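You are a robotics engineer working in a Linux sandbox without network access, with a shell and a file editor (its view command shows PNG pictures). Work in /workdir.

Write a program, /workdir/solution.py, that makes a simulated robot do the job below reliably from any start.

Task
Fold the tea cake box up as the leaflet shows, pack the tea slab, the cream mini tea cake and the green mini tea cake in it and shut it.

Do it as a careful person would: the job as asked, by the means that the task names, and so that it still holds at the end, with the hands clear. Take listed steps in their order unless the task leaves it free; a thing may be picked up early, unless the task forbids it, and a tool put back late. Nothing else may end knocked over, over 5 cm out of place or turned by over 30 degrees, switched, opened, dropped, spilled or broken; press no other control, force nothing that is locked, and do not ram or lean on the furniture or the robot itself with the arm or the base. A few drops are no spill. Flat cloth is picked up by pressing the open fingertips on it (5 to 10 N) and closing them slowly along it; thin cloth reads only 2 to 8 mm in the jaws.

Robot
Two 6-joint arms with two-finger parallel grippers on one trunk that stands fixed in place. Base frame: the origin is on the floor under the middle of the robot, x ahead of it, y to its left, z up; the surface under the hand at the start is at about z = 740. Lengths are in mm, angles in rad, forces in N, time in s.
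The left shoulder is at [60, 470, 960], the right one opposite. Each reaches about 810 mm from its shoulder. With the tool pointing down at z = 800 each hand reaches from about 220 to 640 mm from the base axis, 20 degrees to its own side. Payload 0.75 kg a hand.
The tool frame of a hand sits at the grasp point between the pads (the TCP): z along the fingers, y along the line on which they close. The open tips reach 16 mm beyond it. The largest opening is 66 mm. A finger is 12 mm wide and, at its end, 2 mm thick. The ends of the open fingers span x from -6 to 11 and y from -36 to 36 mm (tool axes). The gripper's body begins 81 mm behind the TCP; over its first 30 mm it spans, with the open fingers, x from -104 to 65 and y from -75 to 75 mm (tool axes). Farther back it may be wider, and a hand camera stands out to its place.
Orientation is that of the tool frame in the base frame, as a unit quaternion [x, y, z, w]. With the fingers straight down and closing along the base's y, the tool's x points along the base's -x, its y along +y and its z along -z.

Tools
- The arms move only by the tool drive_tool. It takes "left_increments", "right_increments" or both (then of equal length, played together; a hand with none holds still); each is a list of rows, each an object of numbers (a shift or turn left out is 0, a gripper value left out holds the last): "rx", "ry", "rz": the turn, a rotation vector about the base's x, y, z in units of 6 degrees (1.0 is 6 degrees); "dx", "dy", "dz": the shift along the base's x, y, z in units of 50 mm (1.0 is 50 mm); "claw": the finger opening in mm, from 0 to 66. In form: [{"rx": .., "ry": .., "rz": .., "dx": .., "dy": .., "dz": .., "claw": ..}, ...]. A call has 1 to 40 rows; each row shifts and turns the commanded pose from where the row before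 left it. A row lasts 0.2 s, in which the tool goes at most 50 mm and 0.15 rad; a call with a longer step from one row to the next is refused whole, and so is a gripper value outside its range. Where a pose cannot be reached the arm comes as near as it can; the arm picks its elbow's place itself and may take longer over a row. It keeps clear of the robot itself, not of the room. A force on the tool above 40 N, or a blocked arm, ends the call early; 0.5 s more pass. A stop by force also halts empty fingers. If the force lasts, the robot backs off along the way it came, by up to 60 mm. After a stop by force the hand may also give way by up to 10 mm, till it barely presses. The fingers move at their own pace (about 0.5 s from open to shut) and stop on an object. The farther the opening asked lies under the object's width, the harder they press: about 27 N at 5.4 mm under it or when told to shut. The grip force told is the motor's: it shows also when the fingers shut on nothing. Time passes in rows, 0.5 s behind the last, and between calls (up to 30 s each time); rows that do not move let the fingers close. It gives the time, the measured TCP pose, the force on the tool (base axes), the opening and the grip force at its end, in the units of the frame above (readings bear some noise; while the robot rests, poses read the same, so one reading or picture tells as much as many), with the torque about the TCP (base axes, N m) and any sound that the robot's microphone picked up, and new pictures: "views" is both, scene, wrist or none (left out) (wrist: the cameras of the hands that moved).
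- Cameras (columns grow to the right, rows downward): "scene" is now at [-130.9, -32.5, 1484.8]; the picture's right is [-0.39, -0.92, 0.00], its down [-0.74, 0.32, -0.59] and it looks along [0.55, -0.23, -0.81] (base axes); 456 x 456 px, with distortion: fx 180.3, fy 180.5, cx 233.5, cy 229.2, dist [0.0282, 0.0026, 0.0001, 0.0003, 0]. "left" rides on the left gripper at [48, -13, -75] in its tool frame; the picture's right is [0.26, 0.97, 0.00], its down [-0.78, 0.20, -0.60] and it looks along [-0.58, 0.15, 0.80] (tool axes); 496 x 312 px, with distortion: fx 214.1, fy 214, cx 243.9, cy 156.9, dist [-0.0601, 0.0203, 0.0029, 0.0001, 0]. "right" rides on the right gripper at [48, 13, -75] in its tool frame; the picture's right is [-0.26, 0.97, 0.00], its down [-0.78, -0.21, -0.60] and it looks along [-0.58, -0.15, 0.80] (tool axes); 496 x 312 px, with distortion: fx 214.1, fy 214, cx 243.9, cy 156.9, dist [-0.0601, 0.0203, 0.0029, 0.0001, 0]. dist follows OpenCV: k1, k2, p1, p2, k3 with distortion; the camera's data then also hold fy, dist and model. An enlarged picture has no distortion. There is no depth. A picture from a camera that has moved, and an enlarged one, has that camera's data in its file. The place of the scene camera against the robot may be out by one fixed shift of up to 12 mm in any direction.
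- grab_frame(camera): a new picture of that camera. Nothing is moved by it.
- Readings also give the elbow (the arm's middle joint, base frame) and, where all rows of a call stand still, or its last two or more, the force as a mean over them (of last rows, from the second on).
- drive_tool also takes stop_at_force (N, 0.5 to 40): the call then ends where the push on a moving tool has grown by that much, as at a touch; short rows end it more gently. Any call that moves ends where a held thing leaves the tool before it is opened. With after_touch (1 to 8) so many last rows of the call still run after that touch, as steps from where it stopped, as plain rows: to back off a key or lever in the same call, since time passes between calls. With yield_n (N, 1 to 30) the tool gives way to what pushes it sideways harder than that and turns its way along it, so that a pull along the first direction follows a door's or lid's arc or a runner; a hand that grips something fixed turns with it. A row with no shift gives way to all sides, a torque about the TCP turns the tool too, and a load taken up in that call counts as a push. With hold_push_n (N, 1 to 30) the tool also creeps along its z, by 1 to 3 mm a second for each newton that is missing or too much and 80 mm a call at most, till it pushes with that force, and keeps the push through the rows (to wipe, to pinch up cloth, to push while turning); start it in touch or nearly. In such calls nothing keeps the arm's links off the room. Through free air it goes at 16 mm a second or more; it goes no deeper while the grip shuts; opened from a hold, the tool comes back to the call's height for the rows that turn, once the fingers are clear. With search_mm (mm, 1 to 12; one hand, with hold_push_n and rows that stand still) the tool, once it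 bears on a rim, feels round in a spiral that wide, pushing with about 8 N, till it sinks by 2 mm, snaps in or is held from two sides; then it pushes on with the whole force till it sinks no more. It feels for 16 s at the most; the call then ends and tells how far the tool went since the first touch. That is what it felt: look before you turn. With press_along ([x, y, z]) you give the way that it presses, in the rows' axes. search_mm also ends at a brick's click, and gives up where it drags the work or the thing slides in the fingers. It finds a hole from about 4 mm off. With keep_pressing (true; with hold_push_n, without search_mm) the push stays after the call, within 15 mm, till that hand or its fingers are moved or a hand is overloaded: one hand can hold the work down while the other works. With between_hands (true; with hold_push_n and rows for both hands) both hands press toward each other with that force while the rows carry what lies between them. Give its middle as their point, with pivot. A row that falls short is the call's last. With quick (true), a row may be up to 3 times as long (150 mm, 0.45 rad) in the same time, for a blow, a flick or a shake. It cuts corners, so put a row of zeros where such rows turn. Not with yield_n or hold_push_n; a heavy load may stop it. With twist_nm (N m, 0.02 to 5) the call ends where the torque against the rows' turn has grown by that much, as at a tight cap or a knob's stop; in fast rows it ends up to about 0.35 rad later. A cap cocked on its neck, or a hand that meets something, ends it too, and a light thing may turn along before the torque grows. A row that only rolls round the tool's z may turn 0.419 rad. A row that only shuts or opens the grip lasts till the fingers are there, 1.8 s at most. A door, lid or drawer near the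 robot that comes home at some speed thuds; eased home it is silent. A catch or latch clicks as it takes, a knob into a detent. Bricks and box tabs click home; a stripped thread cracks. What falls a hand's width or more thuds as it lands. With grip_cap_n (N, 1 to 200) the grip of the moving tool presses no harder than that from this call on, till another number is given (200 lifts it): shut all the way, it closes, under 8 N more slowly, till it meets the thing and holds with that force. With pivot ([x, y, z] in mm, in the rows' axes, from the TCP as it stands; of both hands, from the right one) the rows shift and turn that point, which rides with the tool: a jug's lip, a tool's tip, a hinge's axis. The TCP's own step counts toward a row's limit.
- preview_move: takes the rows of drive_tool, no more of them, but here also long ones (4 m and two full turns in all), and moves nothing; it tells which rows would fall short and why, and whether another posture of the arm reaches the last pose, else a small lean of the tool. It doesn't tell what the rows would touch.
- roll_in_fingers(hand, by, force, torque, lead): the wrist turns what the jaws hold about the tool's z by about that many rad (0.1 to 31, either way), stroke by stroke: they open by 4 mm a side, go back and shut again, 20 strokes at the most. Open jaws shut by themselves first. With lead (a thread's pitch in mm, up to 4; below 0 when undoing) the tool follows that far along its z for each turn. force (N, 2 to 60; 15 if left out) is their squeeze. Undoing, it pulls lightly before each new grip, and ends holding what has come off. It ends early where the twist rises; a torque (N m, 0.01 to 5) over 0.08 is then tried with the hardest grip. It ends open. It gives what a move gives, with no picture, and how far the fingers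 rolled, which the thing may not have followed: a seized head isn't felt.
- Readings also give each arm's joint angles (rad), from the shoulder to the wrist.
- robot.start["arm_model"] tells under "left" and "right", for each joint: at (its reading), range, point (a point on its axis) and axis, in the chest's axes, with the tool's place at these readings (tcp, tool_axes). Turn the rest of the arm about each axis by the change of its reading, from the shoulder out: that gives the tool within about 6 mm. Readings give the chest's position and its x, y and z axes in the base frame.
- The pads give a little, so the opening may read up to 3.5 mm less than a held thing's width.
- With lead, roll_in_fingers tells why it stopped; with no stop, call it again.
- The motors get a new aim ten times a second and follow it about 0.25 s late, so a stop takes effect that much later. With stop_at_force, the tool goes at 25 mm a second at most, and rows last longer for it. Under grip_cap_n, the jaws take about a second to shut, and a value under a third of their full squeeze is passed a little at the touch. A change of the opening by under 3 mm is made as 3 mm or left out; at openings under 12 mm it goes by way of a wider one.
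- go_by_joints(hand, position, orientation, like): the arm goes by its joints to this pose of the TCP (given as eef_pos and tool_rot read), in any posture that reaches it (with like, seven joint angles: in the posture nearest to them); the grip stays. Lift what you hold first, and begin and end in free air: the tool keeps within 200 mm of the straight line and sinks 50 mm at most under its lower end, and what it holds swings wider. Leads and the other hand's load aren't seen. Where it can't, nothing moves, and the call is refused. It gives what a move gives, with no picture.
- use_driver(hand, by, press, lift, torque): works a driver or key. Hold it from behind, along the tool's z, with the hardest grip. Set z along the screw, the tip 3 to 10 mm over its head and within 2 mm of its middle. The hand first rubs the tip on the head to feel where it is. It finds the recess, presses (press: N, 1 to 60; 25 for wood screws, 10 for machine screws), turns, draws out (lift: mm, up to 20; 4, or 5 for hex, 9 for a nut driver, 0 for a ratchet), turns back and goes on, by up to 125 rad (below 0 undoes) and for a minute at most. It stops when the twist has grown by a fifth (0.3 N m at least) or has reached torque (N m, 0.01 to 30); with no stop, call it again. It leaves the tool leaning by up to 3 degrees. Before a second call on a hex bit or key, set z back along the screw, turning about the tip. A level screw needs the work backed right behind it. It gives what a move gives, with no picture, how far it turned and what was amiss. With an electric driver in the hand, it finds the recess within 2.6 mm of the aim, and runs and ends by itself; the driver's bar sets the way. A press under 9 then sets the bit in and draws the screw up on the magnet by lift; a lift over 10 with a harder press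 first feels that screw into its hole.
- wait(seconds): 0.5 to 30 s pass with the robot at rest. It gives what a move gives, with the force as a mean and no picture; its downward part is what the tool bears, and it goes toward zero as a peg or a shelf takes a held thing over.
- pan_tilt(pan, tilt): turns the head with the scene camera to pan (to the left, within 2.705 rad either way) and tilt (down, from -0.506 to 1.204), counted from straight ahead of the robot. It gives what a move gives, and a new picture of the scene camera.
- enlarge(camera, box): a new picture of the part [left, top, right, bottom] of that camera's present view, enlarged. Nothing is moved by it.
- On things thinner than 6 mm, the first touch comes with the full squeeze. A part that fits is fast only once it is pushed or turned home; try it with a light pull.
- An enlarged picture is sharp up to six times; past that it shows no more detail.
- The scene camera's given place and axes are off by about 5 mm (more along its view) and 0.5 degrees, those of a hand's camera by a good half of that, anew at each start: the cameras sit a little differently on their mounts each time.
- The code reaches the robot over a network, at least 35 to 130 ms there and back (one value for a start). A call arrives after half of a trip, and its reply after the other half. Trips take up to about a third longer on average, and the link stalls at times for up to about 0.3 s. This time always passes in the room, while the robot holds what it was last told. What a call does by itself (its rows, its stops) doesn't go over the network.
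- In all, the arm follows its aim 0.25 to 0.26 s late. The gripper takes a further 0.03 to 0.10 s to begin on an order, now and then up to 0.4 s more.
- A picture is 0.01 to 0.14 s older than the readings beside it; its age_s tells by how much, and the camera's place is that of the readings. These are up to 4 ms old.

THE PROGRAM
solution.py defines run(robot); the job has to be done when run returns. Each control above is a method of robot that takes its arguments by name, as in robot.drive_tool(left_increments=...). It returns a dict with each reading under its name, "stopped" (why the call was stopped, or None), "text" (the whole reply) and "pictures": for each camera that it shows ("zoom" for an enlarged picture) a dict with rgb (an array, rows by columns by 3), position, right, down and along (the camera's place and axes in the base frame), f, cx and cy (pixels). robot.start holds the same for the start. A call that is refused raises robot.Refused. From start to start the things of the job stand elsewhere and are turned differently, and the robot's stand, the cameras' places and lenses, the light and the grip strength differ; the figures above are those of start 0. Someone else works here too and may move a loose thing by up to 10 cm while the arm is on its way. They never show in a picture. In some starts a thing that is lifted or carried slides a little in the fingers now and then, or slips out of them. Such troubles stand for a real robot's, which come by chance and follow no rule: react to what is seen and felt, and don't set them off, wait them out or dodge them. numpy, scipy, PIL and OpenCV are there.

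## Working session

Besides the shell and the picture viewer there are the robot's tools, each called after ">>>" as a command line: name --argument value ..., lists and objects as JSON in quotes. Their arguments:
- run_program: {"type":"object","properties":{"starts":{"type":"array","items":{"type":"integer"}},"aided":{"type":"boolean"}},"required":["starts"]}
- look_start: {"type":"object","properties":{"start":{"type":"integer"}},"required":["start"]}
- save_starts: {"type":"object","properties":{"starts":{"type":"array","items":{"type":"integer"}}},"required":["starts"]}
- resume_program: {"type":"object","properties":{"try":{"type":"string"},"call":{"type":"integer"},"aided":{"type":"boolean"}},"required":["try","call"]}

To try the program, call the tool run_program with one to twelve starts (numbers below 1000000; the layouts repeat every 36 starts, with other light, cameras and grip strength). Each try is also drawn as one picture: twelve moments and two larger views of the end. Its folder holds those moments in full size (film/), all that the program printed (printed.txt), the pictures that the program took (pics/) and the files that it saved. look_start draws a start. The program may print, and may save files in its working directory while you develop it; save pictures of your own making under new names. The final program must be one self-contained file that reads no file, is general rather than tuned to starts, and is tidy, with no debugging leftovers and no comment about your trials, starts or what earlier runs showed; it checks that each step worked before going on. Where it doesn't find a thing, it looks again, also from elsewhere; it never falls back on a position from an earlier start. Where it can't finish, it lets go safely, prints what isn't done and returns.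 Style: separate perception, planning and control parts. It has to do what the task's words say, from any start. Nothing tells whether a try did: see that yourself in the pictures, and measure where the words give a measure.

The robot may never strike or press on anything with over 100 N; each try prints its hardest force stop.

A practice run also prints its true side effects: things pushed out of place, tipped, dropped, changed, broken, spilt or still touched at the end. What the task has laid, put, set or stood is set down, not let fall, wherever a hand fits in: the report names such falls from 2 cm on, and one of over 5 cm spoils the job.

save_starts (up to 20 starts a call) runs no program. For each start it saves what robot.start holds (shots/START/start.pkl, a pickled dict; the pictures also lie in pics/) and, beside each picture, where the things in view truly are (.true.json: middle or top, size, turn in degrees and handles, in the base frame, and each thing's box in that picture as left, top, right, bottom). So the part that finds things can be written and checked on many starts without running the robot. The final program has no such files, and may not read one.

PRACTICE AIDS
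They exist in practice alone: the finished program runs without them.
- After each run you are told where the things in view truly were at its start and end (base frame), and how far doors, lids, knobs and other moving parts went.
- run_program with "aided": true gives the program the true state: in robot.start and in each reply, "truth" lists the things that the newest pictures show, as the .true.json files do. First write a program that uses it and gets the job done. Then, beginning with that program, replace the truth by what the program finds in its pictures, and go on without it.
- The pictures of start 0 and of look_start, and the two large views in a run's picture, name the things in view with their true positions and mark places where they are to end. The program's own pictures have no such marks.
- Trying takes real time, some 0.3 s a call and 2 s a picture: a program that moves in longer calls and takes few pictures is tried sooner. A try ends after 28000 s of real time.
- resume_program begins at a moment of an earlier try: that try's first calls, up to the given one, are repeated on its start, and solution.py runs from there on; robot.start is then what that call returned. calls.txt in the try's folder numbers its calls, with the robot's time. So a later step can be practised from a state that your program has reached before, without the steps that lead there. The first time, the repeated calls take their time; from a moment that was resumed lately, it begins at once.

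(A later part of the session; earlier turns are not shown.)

```bash
cd /workdir && cat src/a_geometry.py
```

```text
"""Fold the tea cake box, pack the tea slab and the two mini tea cakes in it, and shut it.

Lengths are in mm and forces in N. Joint angles are in rad; bearings, leans and folds are in degrees.
The file has five parts: geometry, perception, planning, control, and the job itself.
"""
import contextlib
import copy
import itertools
import re
from collections import namedtuple

import cv2
import numpy as np
from scipy.ndimage import map_coordinates
from scipy.spatial.transform import Rotation

# ---------------------------------------------------------------------------------------------------------------------
# Geometry: the arms, the box and the tea
# ---------------------------------------------------------------------------------------------------------------------

X, Y, Z = np.eye(3)
NONE = np.zeros(3)
TABLE = 740.0
CARD = 2.8
SIDES = {'left': 1, 'right': -1}
ENDS = {'far': 1, 'near': -1}
TIP, HEEL, PADS = np.array([(3, 0, 16), (-1.5, 0, 16), (3, 0, 14)])  # points of the fingers' end, in the tool frame


class Trouble(Exception):
    """A step did not go as planned."""


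class OutOfReach(Trouble):
    """An arm is too short for a pose; `way` is the level direction from there to its shoulder."""

    def __init__(self, name, way):
        super().__init__(f'the {name} hand cannot reach its work')
        self.way = unit(vec(*way[:2], 0))


def vec(*values):
    return np.array(values, float)


def unit(v):
    return np.asarray(v, float) / (np.linalg.norm(v, axis=-1, keepdims=True) + 1e-9)


def sind(degrees):
    return np.sin(np.radians(degrees))


def cosd(degrees):
    return np.cos(np.radians(degrees))


def wrapped(degrees, period=360):
    return (degrees + period / 2) % period - period / 2


def turn(axis, angle):
    """Rotation matrix for `angle` (rad) about a unit axis."""
    return from_rotvec(np.multiply(axis, angle))


def turnd(axis, degrees):
    return turn(axis, np.radians(degrees))


def rotvec(matrix):
    return Rotation.from_matrix(matrix).as_rotvec()


def from_rotvec(vector):
    return cv2.Rodrigues(np.array(vector, float))[0]


def attitude(facing, heading=0.0, lean=0.0):
    """Tool axes with the hand's camera block toward the bearing `facing` and the fingers
    leaning by `lean` from straight down toward the bearing `heading`."""
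    return turnd(vec(sind(heading), -cosd(heading), 0), lean) @ turnd(Z, facing) @ np.diag([-1.0, 1.0, -1.0])


class Arm:
    """Kinematics of one six-joint arm.

    `errors` are six joint offsets, then a shift and a turn of the whole arm about its shoulder:
    what lies between the pose that the motors tell and the pose that the hand truly has.
    """

    LIMITS = np.array([[-3.054, 3.054], [-1.815, 1.221], [0.035, 3.106],
                       [-3.054, 3.054], [-1.832, 2.199], [-3.054, 3.054]])
    UPPER, CROOK, FORE, HAND = 300.0, 59.55, 300.0, 199.7
    EXACT = np.zeros(12)

    def __init__(self, side):
        self.side = side
        self.shoulder = vec(60, 470 * side, 960)
        elbow = self.shoulder + vec(self.CROOK, 0, self.UPPER)
        wrist = elbow + self.FORE * Z
        self.points = np.array([self.shoulder, self.shoulder, elbow, wrist, wrist, wrist])
        self.axes = np.array([-side * Z, Y, Y, -side * Z, Y, -side * Z])
        self.tcp = wrist + self.HAND * Z

    def chain(self, q):
        """TCP position, tool axes, and each joint's point and axis."""
        rot, shift, points, axes = np.eye(3), NONE, [], []
        for point, axis, angle in zip(self.points, self.axes, q):
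            points.append(rot @ point + shift)
            axes.append(rot @ axis)
            step = turn(axis, angle)
            rot, shift = rot @ step, shift + rot @ (point - step @ point)
        return rot @ self.tcp + shift, rot, np.array(points), np.array(axes)

    def forward(self, q, errors=EXACT):
        position, rot = self.chain(q + errors[:6])[:2]
        tilt = from_rotvec(errors[9:12])
        return self.shoulder + errors[6:9] + tilt @ (position - self.shoulder), tilt @ rot

    def inverse(self, position, rot, near=None, errors=EXACT):
        """Joint angles for a pose, and the room (rad) that is left to the nearest joint limit."""
        tilt = from_rotvec(errors[9:12])
        rot = tilt.T @ rot
        wrist = tilt.T @ (position - self.shoulder - errors[6:9]) - rot[:, 2] * self.HAND
        upper, crook = np.hypot(self.CROOK, self.UPPER), np.arctan2(self.CROOK, self.UPPER)
        bend = np.arccos(np.clip((wrist @ wrist - upper ** 2 - self.FORE ** 2) / (2 * upper * self.FORE), -1, 1))
        waist = -self.side * np.arctan2(wrist[1], wrist[0])
        lift = (np.arctan2(np.hypot(*wrist[:2]), wrist[2]) - crook
                - np.arctan2(self.FORE * np.sin(bend), upper + self.FORE * np.cos(bend)))
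        m = (turn(self.axes[0], waist) @ turn(Y, lift + bend + crook)).T @ rot
        q = vec(waist, lift, bend + crook, -self.side * np.arctan2(m[1, 2], m[0, 2]),
                np.arccos(np.clip(m[2, 2], -1, 1)), -self.side * np.arctan2(m[2, 1], -m[2, 0]))
        flipped = wrapped(q * vec(1, 1, 1, 1, -1, 1) + np.pi * vec(0, 0, 0, 1, 0, 1), 2 * np.pi)
        if near is not None and abs(flipped - near).sum() < abs(q - near).sum():
            q = flipped
        q = q - errors[:6]
        return q, min((q - self.LIMITS[:, 0]).min(), (self.LIMITS[:, 1] - q).min(), (bend - 0.15) / 2)

    def torques(self, q, force, point):
        """Joint torques (N m) that make the tool push with `force` at `point`."""
        points, axes = self.chain(q)[2:]
        return np.cross(axes, point - points) @ force / 1000

    def sag(self, q):
        """How far the arm's weight bends the joints past their aim."""
        upper = (self.CROOK * np.cos(q[1]) + self.UPPER * np.sin(q[1])) / self.FORE
        fore = np.sin(q[1] + q[2])
        return vec(0, 21.4 * upper + 7.9 * fore, 11.8 * fore, 0, 0, 0) / 1000


def hand_blocks(side, opening):
    """The room that a hand takes up, in its tool frame: rail, camera block, wrist, small camera and fingers."""
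    blocks = [(-20, 30, -75, 75, -104, -75), (-116, -38, -22, 22, -138, -93), (-40, 36, -36, 36, -225, -104),
              (36, 64, -13 * side - 12, -13 * side + 12, -94, -70)]
    half = opening / 2
    for x0, x1, inner, outer, z0, z1 in ((-4, 9, 0, 6, 6, 16), (-10, 13, 1, 12, -8, 6), (-18, 17, 3, 20, -30, -8),
                                         (-27, 24, 5, 27, -75, -30)):
        blocks += [(x0, x1, half + inner, half + outer, z0, z1), (x0, x1, -half - outer, -half - inner, z0, z1)]
    return np.reshape(blocks, (-1, 3, 2))


def hand_gap(blocks, position, rot, points):
    """Least distance from a hand with its TCP at this pose to the points; below zero where they are inside it."""
    local = ((points - position) @ rot)[:, None]
    over = np.maximum(blocks[..., 0] - local, local - blocks[..., 1])
    return (np.linalg.norm(np.maximum(over, 0), axis=2) + np.minimum(over.max(2), 0)).min(initial=1e3)


def both_halves(half):
    return half + [(-x, y) for x, y in half[::-1]]


def blank_panels():
    """The flat blank: each panel's parent, a point on its crease, the way it extends, and its outline.
    The origin is the middle of the floor; the front wall lies toward +y and the lid toward -y."""
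    panels = {
        'floor': (None, (0, 0), (0, 1), both_halves([(96.5, -66.5), (96.5, 66.5)])),
        'front wall': ('floor', (0, 66.5), (0, 1), both_halves([(97.7, 66.5), (97.7, 117.5)])),
        'wall top': ('front wall', (0, 117.5), (0, 1), both_halves([(94.3, 117.5), (94.3, 123.5)])),
        'inner wall': ('wall top', (0, 123.5), (0, 1),
                       both_halves([(94.3, 123.5), (91.3, 172), (71, 172), (69.5, 175), (37.5, 175), (36, 172)])),
        'back wall': ('floor', (0, -66.5), (0, -1), both_halves([(97.2, -117), (97.2, -66.5)])),
        'lid': ('back wall', (0, -117), (0, -1), both_halves([(92.7, -240), (92.7, -117)])),
        'flap': ('lid', (0, -240), (0, -1), both_halves([(75.5, -281), (87.5, -240)]))}
    for end, sign in ENDS.items():
        for name, parent, (x, y), (u, v), outline in (
                ('side', 'floor', (96.5, 0), (1, 0), [(96.5, -64), (147, -64), (147, 64), (96.5, 64)]),
                ('front ear', end + ' side', (0, 63), (0, 1),
                 [(100.5, 63), (145.3, 63), (145.3, 104.5), (135.5, 124), (100.5, 124)]),
                ('back ear', end + ' side', (0, -63), (0, -1),
                 [(100.5, -120.5), (135.5, -120.5), (145.3, -101), (145.3, -63), (100.5, -63)]),
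                ('wing', 'lid', (92.7, 0), (1, 0),
                 [(92.7, -233), (134.5, -216.5), (134.5, -169), (126, -153.5), (117, -140.5), (109.5, -131.5),
                  (100.3, -125.5), (92.7, -123.5)])):
            outline = [(sign * a, b) for a, b in outline][::sign]
            panels[f'{end} {name}'] = parent, (sign * x, y), (sign * u, v), outline
    return panels


PANELS = blank_panels()
NAMES = list(PANELS)
SLOTS = [[(x, 58.2), (x, 63), (x + 37, 63), (x + 37, 58.2)] for x in (-72, 35)]
SHEET_MIDDLE = vec(160, 300)


def blank_sheet():
    """The flat blank drawn at two pixels a mm, each panel in the shade of its number."""
    sheet = np.full((1000, 640), -1, np.int16)
    for number, outline in [*enumerate(panel[3] for panel in PANELS.values()), *((-1, slot) for slot in SLOTS)]:
        cv2.fillPoly(sheet, [np.int32((outline + SHEET_MIDDLE) * 2)], number)
    return sheet


class Box:
    """The tea cake box: where it stands on the table (x, y, yaw) and how far each crease is folded."""

    SHEET = blank_sheet()

    def __init__(self, pose, folds):
        self.pose, self.folds = vec(*pose), dict(zip(NAMES, folds))
        self.centre, self.rot = vec(*pose[:2], TABLE), turnd(Z, pose[2])
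        frames = {None: (self.rot, self.centre)}
        for name, (parent, crease, way, _) in PANELS.items():
            rot, shift = frames[parent]
            fold, pivot = turnd(vec(way[1], -way[0], 0), self.folds[name]), vec(*crease, CARD / 2)
            frames[name] = rot @ fold, shift + rot @ (pivot - fold @ pivot)
        self.rots, self.shifts = (np.array([frames[name][k] for name in NAMES]) for k in (0, 1))

    def at(self, *point):
        return self.centre + self.rot @ vec(*point)

    def along(self, *way):
        return self.rot @ vec(*way)

    def local(self, point):
        return (point - self.centre) @ self.rot

    def carried(self, pose, before):
        """Where a pose (x, y, yaw, height) in the box has got to since the box stood as `before`."""
        return vec(*self.at(*before.local(vec(*pose[:2], TABLE)))[:2], pose[2] + self.pose[2] - before.pose[2], pose[3])

    def turned(self, panels, ways):
        return np.einsum('nij,nj->ni', self.rots[panels], ways)

    def placed(self, panels, points):
        """Where points of the flat blank, each on the panel of the given number, are now."""
        return self.turned(panels, points) + self.shifts[panels]

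    def depth(self, origin, rays):
        """How far along each ray the card lies, or infinity."""
        depth = np.full(rays.shape[:-1], np.inf)
        for number, (rot, shift) in enumerate(zip(self.rots, self.shifts)):
            start, ways = (origin - shift) @ rot, rays @ rot + 1e-9
            for face in (0, CARD / 2, CARD):
                far = (face - start[2]) / ways[..., 2]
                cell = np.clip((start[:2] + far[..., None] * ways[..., :2] + SHEET_MIDDLE) * 2 + 0.5, 0, (639, 999))
                hit = (self.SHEET[cell[..., 1].astype(int), cell[..., 0].astype(int)] == number) & (far > 0)
                depth = np.where(hit, np.minimum(depth, far), depth)
        return depth


def dotted(outline, spacing):
    """Points at even steps along a closed outline, and the outline's direction at each."""
    points, ways = [], []
    for a, b in zip(np.array(outline, float), np.roll(outline, -1, 0)):
        count = int(np.linalg.norm(b - a) / spacing + 0.3)
        points += [a + (b - a) * (k + 0.5) / count for k in range(count)]
        ways += [unit(b - a)] * count
    return np.array(points), np.array(ways)


def blank_edges():
    """Points on all edges of the blank: panel number, place, direction, and whether the edge is a cut one."""
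    outlines = [*enumerate(panel[3] for panel in PANELS.values()), *((0, slot) for slot in SLOTS)]
    dots = [(number, *dotted(outline, 4)) for number, outline in outlines]
    panels = np.concatenate([[number] * len(points) for number, points, _ in dots])
    points, ways = (np.vstack([dot[k] for dot in dots]) for k in (1, 2))
    beyond = np.int32((points + 1.2 * ways[:, ::-1] * (1, -1) + SHEET_MIDDLE) * 2 + 0.5)
    cut = Box.SHEET[beyond[:, 1], beyond[:, 0]] < 0
    return panels, np.c_[points, [CARD / 2] * len(points)], np.c_[ways, [0] * len(ways)], cut


EDGE_PANELS, EDGE_POINTS, EDGE_WAYS, EDGE_CUT = blank_edges()


class Tea:
    """A piece of tea, with its pose (x, y, yaw, height of its underside) and the level that it was put down on."""

    HEIGHT = 20.5

    def __init__(self, name):
        self.name, self.round, self.pose, self.level = name, 'cake' in name, None, TABLE
        self.packed_in = None  # the box, as it stood when this piece was last seen in it
        self.width = 56 if self.round else 46
        outline = np.array([(28 * cosd(a), 28 * sind(a)) for a in range(0, 360, 15)] if self.round
                           else [(49.7, -22.7), (49.7, 22.7), (-49.7, 22.7), (-49.7, -22.7)])
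        profile = ((0.94, 0), (1, 2.5), (1, 16.5), (0.87, 21)) if self.round else ((1, 0.3), (1, 19.5))
        self.corners = np.array([(x, y, z) for scale, z in profile for x, y in outline * scale])
        self.rim = np.array([(x, y, self.HEIGHT) for x, y in dotted(outline, 7)[0]])

    @staticmethod
    def placed(pose, points):
        return points @ turnd(Z, pose[2]).T + vec(pose[0], pose[1], pose[3])
```

```bash
cd /workdir && sed -n 1,420p src/b_perception.py
```

```text
# ---------------------------------------------------------------------------------------------------------------------
# Perception
# ---------------------------------------------------------------------------------------------------------------------

class Camera:
    """Where a picture was taken from, and through what lens."""

    def __init__(self, picture):
        self.size = vec(*picture['rgb'].shape[1::-1])
        self.position = vec(*picture['position'])
        self.axes = Rotation.from_matrix(np.transpose([picture[key] for key in ('right', 'down', 'along')])).as_matrix()
        self.focal = vec(picture['f'], picture.get('fy') or picture['f'])
        self.middle = vec(picture['cx'], picture['cy'])
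        self.dist = np.zeros(5) if picture.get('dist') is None else vec(*picture['dist'])

    def carried(self, old, new):
        """The camera after the frame that it rides on has gone from the pose `old` to `new`."""
        other, rot = copy.copy(self), new[1] @ old[1].T
        other.position, other.axes = new[0] + rot @ (self.position - old[0]), rot @ self.axes
        return other

    def nudged(self, errors, pivot):
        return self.carried((pivot, np.eye(3)), (pivot + errors[:3], from_rotvec(errors[3:])))

    def project(self, points):
        local = (points - self.position) @ self.axes
        x, y = np.moveaxis(local[..., :2] / np.maximum(local[..., 2:], 5), -1, 0)
        k1, k2, p1, p2, k3 = self.dist
        r2 = np.minimum(x * x + y * y, 3)
        scale = 1 + r2 * (k1 + r2 * (k2 + r2 * k3))
        bent = np.stack([x * scale + 2 * p1 * x * y + p2 * (r2 + 2 * x * x),
                         y * scale + 2 * p2 * x * y + p1 * (r2 + 2 * y * y)], -1)
        return np.clip(bent * self.focal + self.middle, -1e4, 1e4)

    def rays(self, pixels):
        bent = (pixels - self.middle) / self.focal
        flat = cv2.undistortPoints(bent.reshape(-1, 1, 2), np.eye(3), self.dist).reshape(bent.shape)
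        return unit(np.concatenate([flat, np.ones_like(flat[..., :1])], -1)) @ self.axes.T


def sample(image, pixels, outside=0.0):
    return map_coordinates(image, [pixels[..., 1], pixels[..., 0]], order=1, cval=outside)


def square(size):
    return np.ones((size, size), np.uint8)


class Picture:
    """A picture taken apart into hues that shadows leave alone, the dashed cut edges of the card,
    and the places that the black robot hides. If `unprinted`, thin lines and letters are wiped out first."""

    def __init__(self, picture, unprinted=False):
        self.camera, rgb = Camera(picture), np.uint8(picture['rgb'])
        if unprinted:
            rgb = cv2.medianBlur(rgb, 11)
        red, green, blue = cv2.split(cv2.GaussianBlur(np.float32(rgb), (0, 0), 0.6))
        self.light = red + green + blue
        self.warm = (red - blue) / (red + blue + 40)
        self.green = (2 * green - red - blue) / (2 * green + red + blue + 80)
        shade = np.log(self.light + 90)
        self.dashes = cv2.GaussianBlur(abs(shade - cv2.medianBlur(shade, 5)), (0, 0), 1.2)
        black = (self.light < 0.42 * np.percentile(self.light, 90)) & (self.warm < 0.16)
        self.hidden = np.float32(cv2.dilate(cv2.morphologyEx(np.uint8(black), cv2.MORPH_OPEN, square(7)), square(7)))

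    def shows(self, pixels):
        return sample(self.hidden, pixels, 1.0) < 0.5

    def drop(self, field, pixels, normals):
        return sample(field, pixels - normals) - sample(field, pixels + normals)


class BoxOutline:
    """The edges of the box that a camera can make out: its silhouette, and cut edges that face the camera."""

    def __init__(self, camera, box, panel=None):
        chosen = np.ones_like(EDGE_CUT) if panel is None else EDGE_PANELS == NAMES.index(panel)
        panels, points, ways = EDGE_PANELS[chosen], EDGE_POINTS[chosen], EDGE_WAYS[chosen]
        outward = np.cross(ways, Z)
        places = box.placed(panels, points)
        pixels = camera.project(places)
        along, out, up = (camera.project(box.placed(panels, points + way)) - pixels
                          for way in (ways, outward, Z * CARD / 2))
        normals = unit(along)[:, ::-1] * (1, -1)
        normals *= np.sign((out * normals).sum(1))[:, None]
        bulge = (up * normals).sum(1)
        brink = pixels + abs(bulge)[:, None] * normals
        inside, free, beyond = np.isinf(box.depth(camera.position, camera.rays(brink + vec(-1.5, 2, 4.5)[:, None, None] * normals)))
        views = places - camera.position
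        nearest = box.depth(camera.position, unit(views))
        facing = -(box.turned(panels, outward) * unit(views)).sum(1)
        silhouette = free & beyond & ~inside & (nearest > np.linalg.norm(views, axis=1) - 30)
        rim = (EDGE_CUT[chosen] & ~free & (facing > 0.5) & (abs(bulge) > 0.7) & (places[:, 2] > TABLE + 8)
               & (nearest > np.linalg.norm(views, axis=1) - 4))
        keep = (silhouette | rim) & (np.linalg.norm(along, axis=1) > 0.2)
        points = points + (silhouette * np.sign(bulge))[:, None] * Z * CARD / 2
        self.panels, self.points, self.normals, self.rim = panels[keep], points[keep], normals[keep], rim[keep]

    def pixels(self, camera, box):
        return camera.project(box.placed(self.panels, self.points))

    def strength(self, picture, probes):
        """How much the picture looks like this edge at each probe; 1 is a clear edge."""
        drop = picture.drop(picture.warm, probes, self.normals[:, None]) / 0.14
        return np.where(self.rim[:, None], sample(picture.dashes, probes) / 0.12, np.maximum(drop, -0.6 * drop))

    def support(self, picture, camera, box, reach):
        """Grows with each point that has an edge within `reach` pixels, and falls with each that has none."""
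        pixels = self.pixels(camera, box)
        probes = pixels[:, None] + np.arange(-reach, reach + 0.1)[:, None] * self.normals[:, None]
        return (np.clip(self.strength(picture, probes).max(1), 0, 1) - 0.4) @ picture.shows(pixels)


class TeaOutline:
    """The silhouette of a piece of tea."""

    def __init__(self, tea, camera, pose):
        flat = camera.project(tea.placed(pose, tea.corners))
        hull = cv2.convexHull(np.float32(flat), returnPoints=False).ravel()
        self.points, ways = dotted(tea.corners[hull], 4)
        along = camera.project(tea.placed(pose, self.points + ways)) - self.pixels(camera, pose)
        self.normals = unit(along)[:, ::-1] * (1, -1)

    def pixels(self, camera, pose):
        return camera.project(Tea.placed(pose, self.points))

    def strength(self, picture, probes):
        drops = [picture.drop(hue, probes, 1.5 * self.normals[:, None]) for hue in (picture.warm, picture.green)]
        return np.hypot(*drops) / 0.08


class Fit:
    """Draws a model's outline onto the edges in a picture, starting from a Gaussian guess at the model's values.

    `scene(values)` gives a camera and a thing, and `outline(camera, thing)` the edges that should show.
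    """

    def __init__(self, picture, scene, outline, mean, covariance, reaches, free=None, start=None):
        root, count = np.linalg.cholesky(covariance), len(mean)
        nudges = np.diag(np.sqrt(np.diag(covariance)) / 100)
        away = np.zeros(count) if start is None else start
        for reach in reaches:
            values = mean + root @ away
            edges = outline(*scene(values))
            pixels = edges.pixels(*scene(values))
            slopes = np.zeros((len(pixels), count))
            for k in range(count) if free is None else free:
                slopes[:, k] = ((edges.pixels(*scene(values + nudges[k])) - pixels) * edges.normals).sum(1) / nudges[k, k]
            slopes = slopes @ root
            offsets, found = self.search(picture, edges, pixels, reach)
            change = np.zeros(count)
            for _ in range(5):
                misses = offsets - slopes @ change
                weights = found / (1 + (misses / max(reach / 4, 0.7)) ** 2) / max(reach / 2, 1.5) ** 2
                sureness = slopes.T @ (slopes * weights[:, None]) + np.eye(count)
                change = np.linalg.solve(sureness, slopes.T @ (offsets * weights) - away)
            away = away + change
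        self.values, self.covariance = mean + root @ away, root @ np.linalg.inv(sureness) @ root.T
        self.hits = (found & (abs(misses) < 0.75 * reach)).sum()
        self.share = self.hits / max(picture.shows(pixels).sum(), 1)
        self.merit = self.hits * (1 + self.share) - away @ away / 2

    @staticmethod
    def search(picture, edges, pixels, reach):
        """How far along its normal the best edge lies from each point, and whether there is one."""
        steps = np.arange(-reach, reach + 0.1, 0.5)
        probes = pixels[:, None] + steps[:, None] * edges.normals[:, None]
        strengths = edges.strength(picture, probes) * picture.shows(probes)
        best = (np.minimum(strengths, 1) * (1 - 0.4 * abs(steps) / reach) + 0.3 * strengths).argmax(1)
        near = np.clip(best[:, None] + np.arange(-2, 3), 0, len(steps) - 1)
        weights = np.maximum(np.take_along_axis(strengths, near, 1), 1e-3) ** 4
        return (steps[near] * weights).sum(1) / weights.sum(1), weights[:, 2] > 0.35 ** 4


class Belief:
    """What the pictures have shown so far: one Gaussian over the errors of the arms and cameras and the box's state."""

    ARM = [0.012] * 3 + [0.04] * 3 + [4] * 3 + [0.01] * 3 + [3] * 3 + [0.006] * 3
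    SPREADS = {'left': ARM, 'right': ARM, 'scene': [9] * 3 + [0.01] * 3, 'shake': [0.4] * 3 + [0.002] * 3,
               'pose': [10, 10, 4], **{name: [0.01] for name in NAMES}}

    def __init__(self):
        owners = np.array([name for name, spreads in self.SPREADS.items() for _ in spreads])
        self.places = {name: np.flatnonzero(owners == name) for name in self.SPREADS}
        self.values = np.zeros(len(owners))
        self.covariance = np.diag(np.concatenate(list(self.SPREADS.values())) ** 2.0)

    def __getitem__(self, name):
        return self.values[self.places[name]]

    def guess(self, name, values, spreads=None):
        """Replace what is known of one part by a fresh guess."""
        places = self.places[name]
        self.values[places] = values
        self.covariance[places] = self.covariance[:, places] = 0
        self.covariance[places, places] = np.square(self.SPREADS[name] if spreads is None else spreads)

    def expect(self, folds, spread):
        for panel, fold in folds.items():
            self.guess(panel, fold, spread)

    def slide(self, way):
        """Take note that the box has slid this far over the table."""
        self.values[self.places['pose'][:2]] += way[:2]
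        self.loosen('pose', (2, 2, 1))

    def loosen(self, name, spreads):
        self.covariance[self.places[name], self.places[name]] += np.square(spreads)

    def box(self, values=None):
        values = self.values if values is None else values
        return Box(values[self.places['pose']], values[-len(NAMES):])

    def camera(self, shot, values=None):
        """The true place of the camera that took a shot."""
        values = self.values if values is None else values
        camera, errors = shot.picture.camera, values[self.places[shot.source]]
        if shot.source == 'scene':
            camera = camera.nudged(errors, camera.position)
        else:
            told, true = shot.arm.forward(shot.q), shot.arm.forward(shot.q, errors)
            camera = camera.carried(told, true)
            camera = camera.nudged(np.r_[true[1] @ errors[12:15], true[1] @ errors[15:]], camera.position)
        aimed_at = camera.position + camera.axes[:, 2] * (camera.position[2] - TABLE)
        return camera.nudged(values[self.places['shake']], aimed_at)

    def fit(self, shot, reaches, tries=1):
        """The best of some fits of the box's outline to a shot."""
        self.guess('shake', 0)
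        loose = [name for name in NAMES if self.covariance[self.places[name], self.places[name]] > 0.01]
        free = np.concatenate([self.places[name] for name in (shot.source, 'shake', 'pose', *loose)])
        chance, fits = np.random.default_rng(0), []
        while len(fits) < tries and sum(fit.share > 0.85 for fit in fits) < 2:
            fits.append(Fit(shot.picture, lambda values: (self.camera(shot, values), self.box(values)), BoxOutline,
                            self.values, self.covariance, reaches, free,
                            chance.normal(size=len(self.values)) * 0.7 * bool(fits)))
        return max(fits, key=lambda fit: fit.merit)

    def adopt(self, fit):
        self.values, self.covariance = fit.values.copy(), (fit.covariance + fit.covariance.T) / 2
        self.guess('shake', 0)

    def scan(self, shots, panel, angles):
        """Take up the angle at which a panel's own edges match some shots best; in doubt, the one expected."""
        views = [(shot.picture, self.camera(shot), 1.5 if shot.source == 'scene' else 3) for shot in shots]
        values, merits = self.values.copy(), []
        for angle in angles:
            values[self.places[panel]] = angle
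            box = self.box(values)
            merits.append(sum(BoxOutline(camera, box, panel).support(picture, camera, box, reach)
                              for picture, camera, reach in views))
        surprise = np.minimum(abs(angles - self[panel]) / 6, 4)
        self.guess(panel, angles[np.argmax(merits - surprise)], 4)


class Shot:
    """A picture, with the camera that took it and, for a hand's camera, the joint angles of its arm."""

    def __init__(self, picture, source, arm=None, q=None):
        self.taken, self.picture, self.source, self.arm, self.q = picture, Picture(picture), source, arm, q


class TopView:
    """A shot laid out on a level plane, as a map of square cells."""

    CELL = 4
    GRID = np.stack(np.meshgrid(np.arange(120, 780, CELL), np.arange(-620, 560, CELL), indexing='ij'), -1)

    def __init__(self, shot, camera, height):
        self.camera, self.points = camera, np.dstack([self.GRID, np.full(self.GRID.shape[:2], TABLE + height)])
        pixels = camera.project(self.points)
        self.shown = shot.picture.shows(pixels)
        warm, green = sample(shot.picture.warm, pixels), sample(shot.picture.green, pixels)
        middle = self.shown & (abs(self.GRID[..., 0] - 420) < 110)
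        bare = middle & (warm <= np.percentile(warm[middle], 40))
        self.warm, self.green = warm - np.median(warm[bare]), green - np.median(green[bare])

    def looks_like(self, name):
        if name == 'tea slab':
            return self.green < -0.07
        if name == 'green cake':
            return self.green > 0.06
        low, high = (0.035, 0.17) if name == 'cream cake' else (0.12, 0.36)
        return (self.warm > low) & (self.warm < high) & (abs(self.green) < 0.07)

    def match(self, name, shape, yaws):
        """Where a shape, centred in its array, best covers what has the hue of `name`: the pose and a mark up to 1."""
        evidence = np.float32(2 * self.looks_like(name) - 1) * self.shown
        shape, best = np.float32(shape), []
        stencil = 2 * shape - cv2.dilate(shape, square(7))
        for yaw in yaws:
            spin = cv2.getRotationMatrix2D((len(shape) // 2,) * 2, float(yaw), 1)
            marks = cv2.filter2D(evidence, -1, cv2.warpAffine(stencil, spin, stencil.shape), borderType=cv2.BORDER_CONSTANT)
            marks = (marks + stencil.clip(max=0).sum()) / shape.sum()
            best.append((marks.max(), *self.GRID[np.unravel_index(marks.argmax(), marks.shape)], yaw))
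        mark, *pose = max(best)
        return vec(*pose), mark

    def patch(self, radius):
        """A square of cells about the origin."""
        steps = np.arange(-radius, radius + 1) * self.CELL
        return np.stack(np.meshgrid(steps, steps, 0, indexing='ij'), -1)[:, :, 0]

    def find_box(self, box):
        rays = unit(box.centre + self.patch(78) @ box.rot.T - self.camera.position)
        return self.match('card', np.isfinite(box.depth(self.camera.position, rays)), range(-180, 180, 4))

    def find_tea(self, tea):
        x, y, _ = np.moveaxis(self.patch(18), -1, 0)
        shape = np.hypot(x, y) < 29 if tea.round else (abs(x) < 51) & (abs(y) < 25)
        return self.match(tea.name, shape, [0] if tea.round else range(-90, 90, 6))

    def not_table(self, box, teas):
        """The cells that are neither bare table nor covered by the things of the job."""
        known = np.isfinite(box.depth(self.camera.position, unit(self.points - self.camera.position)))
        for tea in teas:
            known |= np.linalg.norm(self.GRID - tea.pose[:2], axis=-1) < (40 if tea.round else 62)
        known = cv2.dilate(np.uint8(known), square(5))
        odd = (cv2.GaussianBlur(self.warm, (0, 0), 1) > 0.03) | (~self.shown & (self.GRID[..., 0] < 320))
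        return self.GRID[cv2.morphologyEx(np.uint8(odd & (known == 0)), cv2.MORPH_OPEN, square(4)) > 0]


class Eyes:
    """Takes the pictures and keeps the belief and the poses of the tea up to date."""

    GAZES = ((0.0, 0.95), (0.25, 1.1), (-0.25, 0.85))

    def __init__(self, robot, belief):
        self.robot, self.belief = robot, belief
        self.gaze(0)

    def gaze(self, number):
        pan, tilt = self.GAZES[number]
        self.head = Camera(self.robot.pan_tilt(pan=pan, tilt=tilt)['pictures']['scene'])

    def scene(self, point, radius):
        """An enlarged shot of what lies within `radius` of a point."""
        half = self.head.focal[0] * radius / ((point - self.head.position) @ self.head.axes[:, 2])
        middle = np.clip(self.head.project(point), half + 1, self.head.size - half - 1)
        corners = [int(value) for value in (*middle - half, *middle + half)]
        return Shot(self.robot.enlarge(camera='scene', box=corners)['pictures']['zoom'], 'scene')

    def wrist(self, hand):
        return Shot(self.robot.grab_frame(camera=hand.name)['pictures'][hand.name], hand.name, hand.arm, hand.read_q)

    def survey(self, height=0.0):
        shot = self.scene(vec(380, -30, TABLE), 620)
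        return TopView(shot, self.belief.camera(shot), height)

    def search(self, find):
        """Look over the whole table until `find` succeeds, if need be with the head turned elsewhere."""
        for number in range(len(self.GAZES)):
            if number:
                self.gaze(number)
            found = find()
            if number:
                self.gaze(0)
            if found:
                return True
        return False

    def find_box(self, panels=(), close_ups=(), states=({},)):
        def find():
            view = self.survey()
            for state in states:
                self.belief.expect(state, 8)
                self.belief.guess('pose', view.find_box(self.belief.box())[0])
                if self.track_box(panels, close_ups, states, tries=4):
                    return True
            return False
        if not self.search(find):
            raise Trouble('the box is not to be seen')

    def track_box(self, panels=(), close_ups=(), states=({},), tries=1):
        """Fit the box near where it is believed to be, in the best of some `states`, and measure `panels` afresh.
        From one side alone a standing panel can look like a flat one; close-ups tell them apart."""
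        shot, fits = self.scene(self.belief.box().at(0, -50, 20), 265), []
        for state in states:
            belief = copy.deepcopy(self.belief)
            belief.expect(state, 8)
            belief.loosen('pose', (4, 4, 1.5))
            fits.append((belief, belief.fit(shot, (14, 8, 5, 3, 2), max(tries, len(states)))))
        belief, fit = max(fits, key=lambda pair: pair[1].merit)
        if panels:
            belief.values = fit.values
            for panel in panels:
                belief.scan([shot, *close_ups], panel, np.arange(-60 if 'ear' in panel else -9, 125, 3))
            fit = belief.fit(shot, (5, 3, 2))
        if fit.share < 0.6 or fit.hits < 60:
            return False
        self.belief.adopt(fit)
        return True

    def sight_box(self, hand, tries=1):
        """Learn from a hand's own camera where that hand truly is against the box."""
        fit = self.belief.fit(self.wrist(hand), (20, 14, 8, 5, 3, 2) if tries > 1 else (8, 5, 3, 2), tries)
        if fit.share < 0.65 or fit.hits < 40:
            return False
        self.belief.adopt(fit)
        return True

    def find_tea(self, *teas):
        missing = list(teas)

        def find():
            view = self.survey(14)
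            for tea in list(missing):
                pose, mark = view.find_tea(tea)
                if mark > 0 and self.spot_tea(tea, pose, TABLE):
                    missing.remove(tea)
            return not missing
        if not self.search(find):
            raise Trouble(f'the {missing[0].name} is not to be seen')

    def refind_tea(self, *teas):
        """Make sure that pieces of tea still lie where they did, and search for those that do not."""
        lost = [tea for tea in teas if not self.spot_tea(tea, tea.pose[:3], tea.level)]
        if lost:
            self.find_tea(*lost)
```

```bash
cd /workdir && sed -n 421,500p src/b_perception.py; sed -n 228,330p src/c_planning.py; grep -n '.\{121,\}' src/*.py
```

```text
    def spot_tea(self, tea, pose, level):
        tea.pose = vec(*pose, level)
        return self.track_tea(tea, self.scene(vec(*pose[:2], level), 130))

    def track_tea(self, tea, shot, spreads=(8, 8, 5, 1)):
        """Fit a piece of tea near where it is believed to be."""
        camera, picture, chance = self.belief.camera(shot), Picture(shot.taken, True), np.random.default_rng(0)
        fit = max((Fit(picture, lambda pose: (camera, pose), lambda *scene: TeaOutline(tea, *scene), tea.pose,
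                       np.diag(np.square(spreads)), (16, 10, 6, 4, 3.5), start=chance.normal(size=4) * bool(k))
                   for k in range(14)), key=lambda fit: fit.merit)
        if fit.share < 0.5 or fit.hits < 12:
            return False
        tea.pose = fit.values
        return True


        return [spots[k] for k in np.argsort(free)[::-1][:5] if free[k] > 10]

    @staticmethod
    def distance(tea, spot, others):
        rim = tea.placed(spot, tea.rim)[:, None, :2]
        gaps = [np.linalg.norm(rim - other.placed(other.pose, other.rim)[:, :2], axis=2).min()
                * (np.linalg.norm(spot[:2] - other.pose[:2]) > 45) for other in others]
        return min(gaps, default=1e3)

    def awkwardness(self, point, rot, opening, obstacles):
        """Grows as the right hand, with its pads at this pose, nears obstacles or the ends of its joints."""
        position = point - rot @ PADS
        q, room = self.arm.inverse(position, rot, errors=self.errors)
        if room < 0.075 or q[4] < 0.25:
            return np.inf
        near = obstacles[np.linalg.norm(obstacles - position + 80 * rot[:, 2], axis=1) < 180]
        gap = hand_gap(hand_blocks(self.arm.side, opening), position, rot, near)
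        return 20 / min(gap, 25) + 0.15 / min(room, 0.4) + 0.4 / min(q[4], 0.7) if gap > 1 else np.inf

    def grips(self, tea, pose, opening, obstacles, twists=((0, 0),)):
        """The ways that the hand can hold a piece of tea at a pose: cost, lean and tool axes."""
        point = vec(*pose[:2], pose[3] + GRIP_HEIGHT)
        facings = range(0, 360, 15) if tea.round else (pose[2], pose[2] + 180)
        for facing, lean, (skew, tilt) in itertools.product(facings, (-20, 0, 12, 20, 28, 35), twists):
            rot = turnd(Z, facing + skew) @ turnd(X, tilt) @ attitude(0, 180, lean)
            cost = self.awkwardness(point, rot, opening, obstacles) + abs(skew) / 6 + abs(tilt) / 3 + abs(lean - 20) / 80
            if cost < np.inf:
                yield cost, lean, rot

    def passable(self, tea, transfer, obstacles):
        """Whether the hand can carry a piece straight from where it lies to its spot."""
        spin, last = rotvec(transfer.put @ transfer.take.T), None
        for t in np.linspace(0, 1, 9):
            point = vec(*(tea.pose + (transfer.spot - tea.pose) * t)[:2], TABLE + transfer.height + GRIP_HEIGHT)
            rot = from_rotvec(spin * t) @ transfer.take
            q = self.arm.inverse(point - rot @ PADS, rot)[0]
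            if self.awkwardness(point, rot, 66, obstacles) > 6 or (last is not None and abs(q - last).max() > 1):
                return False
            last = q
        return True

    def transfer(self, tea, box, others, into_box):
        """The best way to take a piece of tea into the box or aside, or None."""
        spots = self.spots_in(box, tea, others) if into_box else self.spots_aside(tea, others)
        height = 66 if into_box or np.linalg.norm(tea.pose[:2] - box.pose[:2]) < 200 else 28
        rims = [columns(other.placed(other.pose, other.rim)) for other in others]
        obstacles = np.vstack([self.fixtures, standing_card(box), *rims])
        twists = [(0, 0)] if tea.round else list(itertools.product(range(-24, 25, 12), (-12, 0, 12)))
        takes = list(self.grips(tea, tea.pose, 66, obstacles, twists))
        ways = [(cost + more + rank / 5 + np.linalg.norm(rotvec(put @ take.T)) / 2, Transfer(take, put, spot, height))
                for rank, spot in enumerate(spots) for cost, lean, put in self.grips(tea, spot, tea.width + 7, obstacles)
                for more, same, take in takes if same == lean]
        ways.sort(key=lambda way: way[0])
        return next((way for _, way in ways[:150] if self.passable(tea, way, obstacles)), None)

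src/b_perception.py:88:        inside, free, beyond = np.isinf(box.depth(camera.position, camera.rays(brink + vec(-1.5, 2, 4.5)[:, None, None] * normals)))
src/b_perception.py:148:                slopes[:, k] = ((edges.pixels(*scene(values + nudges[k])) - pixels) * edges.normals).sum(1) / nudges[k, k]
src/b_perception.py:293:            marks = cv2.filter2D(evidence, -1, cv2.warpAffine(stencil, spin, stencil.shape), borderType=cv2.BORDER_CONSTANT)
src/c_planning.py:90:# The inner wall's crease is first softened with a finger on the front wall, or the creases beside it would give instead.
src/c_planning.py:220:        return free(self.SPOTS[tea.name])[:1] or sorted(free(rest), key=lambda spot: -self.distance(tea, spot, others))[:4]
src/c_planning.py:226:        free = [min(self.distance(tea, spot, others), np.linalg.norm(self.clutter - spot[:2], axis=1).min(initial=1e3) - 70,
src/c_planning.py:253:            cost = self.awkwardness(point, rot, opening, obstacles) + abs(skew) / 6 + abs(tilt) / 3 + abs(lean - 20) / 80
src/c_planning.py:278:                for rank, spot in enumerate(spots) for cost, lean, put in self.grips(tea, spot, tea.width + 7, obstacles)
src/d_moves.py:213:            hand.to(box.at(*ear.sweep(angle)), force=-1.5 * (angle > 0) * box.along(*ear.signs * vec(cosd(angle), sind(angle), 0)))
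src/d_moves.py:269:        self.left.line(box.at(x, *(outer + inner) / 2), box.rot @ attitude(0, -90, np.degrees(np.arctan2(-span[1], span[0]))),
src/d_moves.py:284:            lean, opening = np.interp(angle, [10, 40, 90], [30, 36, 48]), np.interp(angle, [15, 30, 45, 55], [42, 46, 58, 66])
src/d_moves.py:291:        """Push the creased front wall upright from the fold `start`, low enough that the finger need not slide later."""
src/d_moves.py:293:            self.push_front_wall(x, angle, 33, np.interp(angle, [50, 85], [60, 53]), force=np.interp(angle, [50, 85], [0, 5]))
src/d_moves.py:419:        """Crease the back wall: push it upright by the lid's underside, from the fold `start`, and let it spring back."""
```

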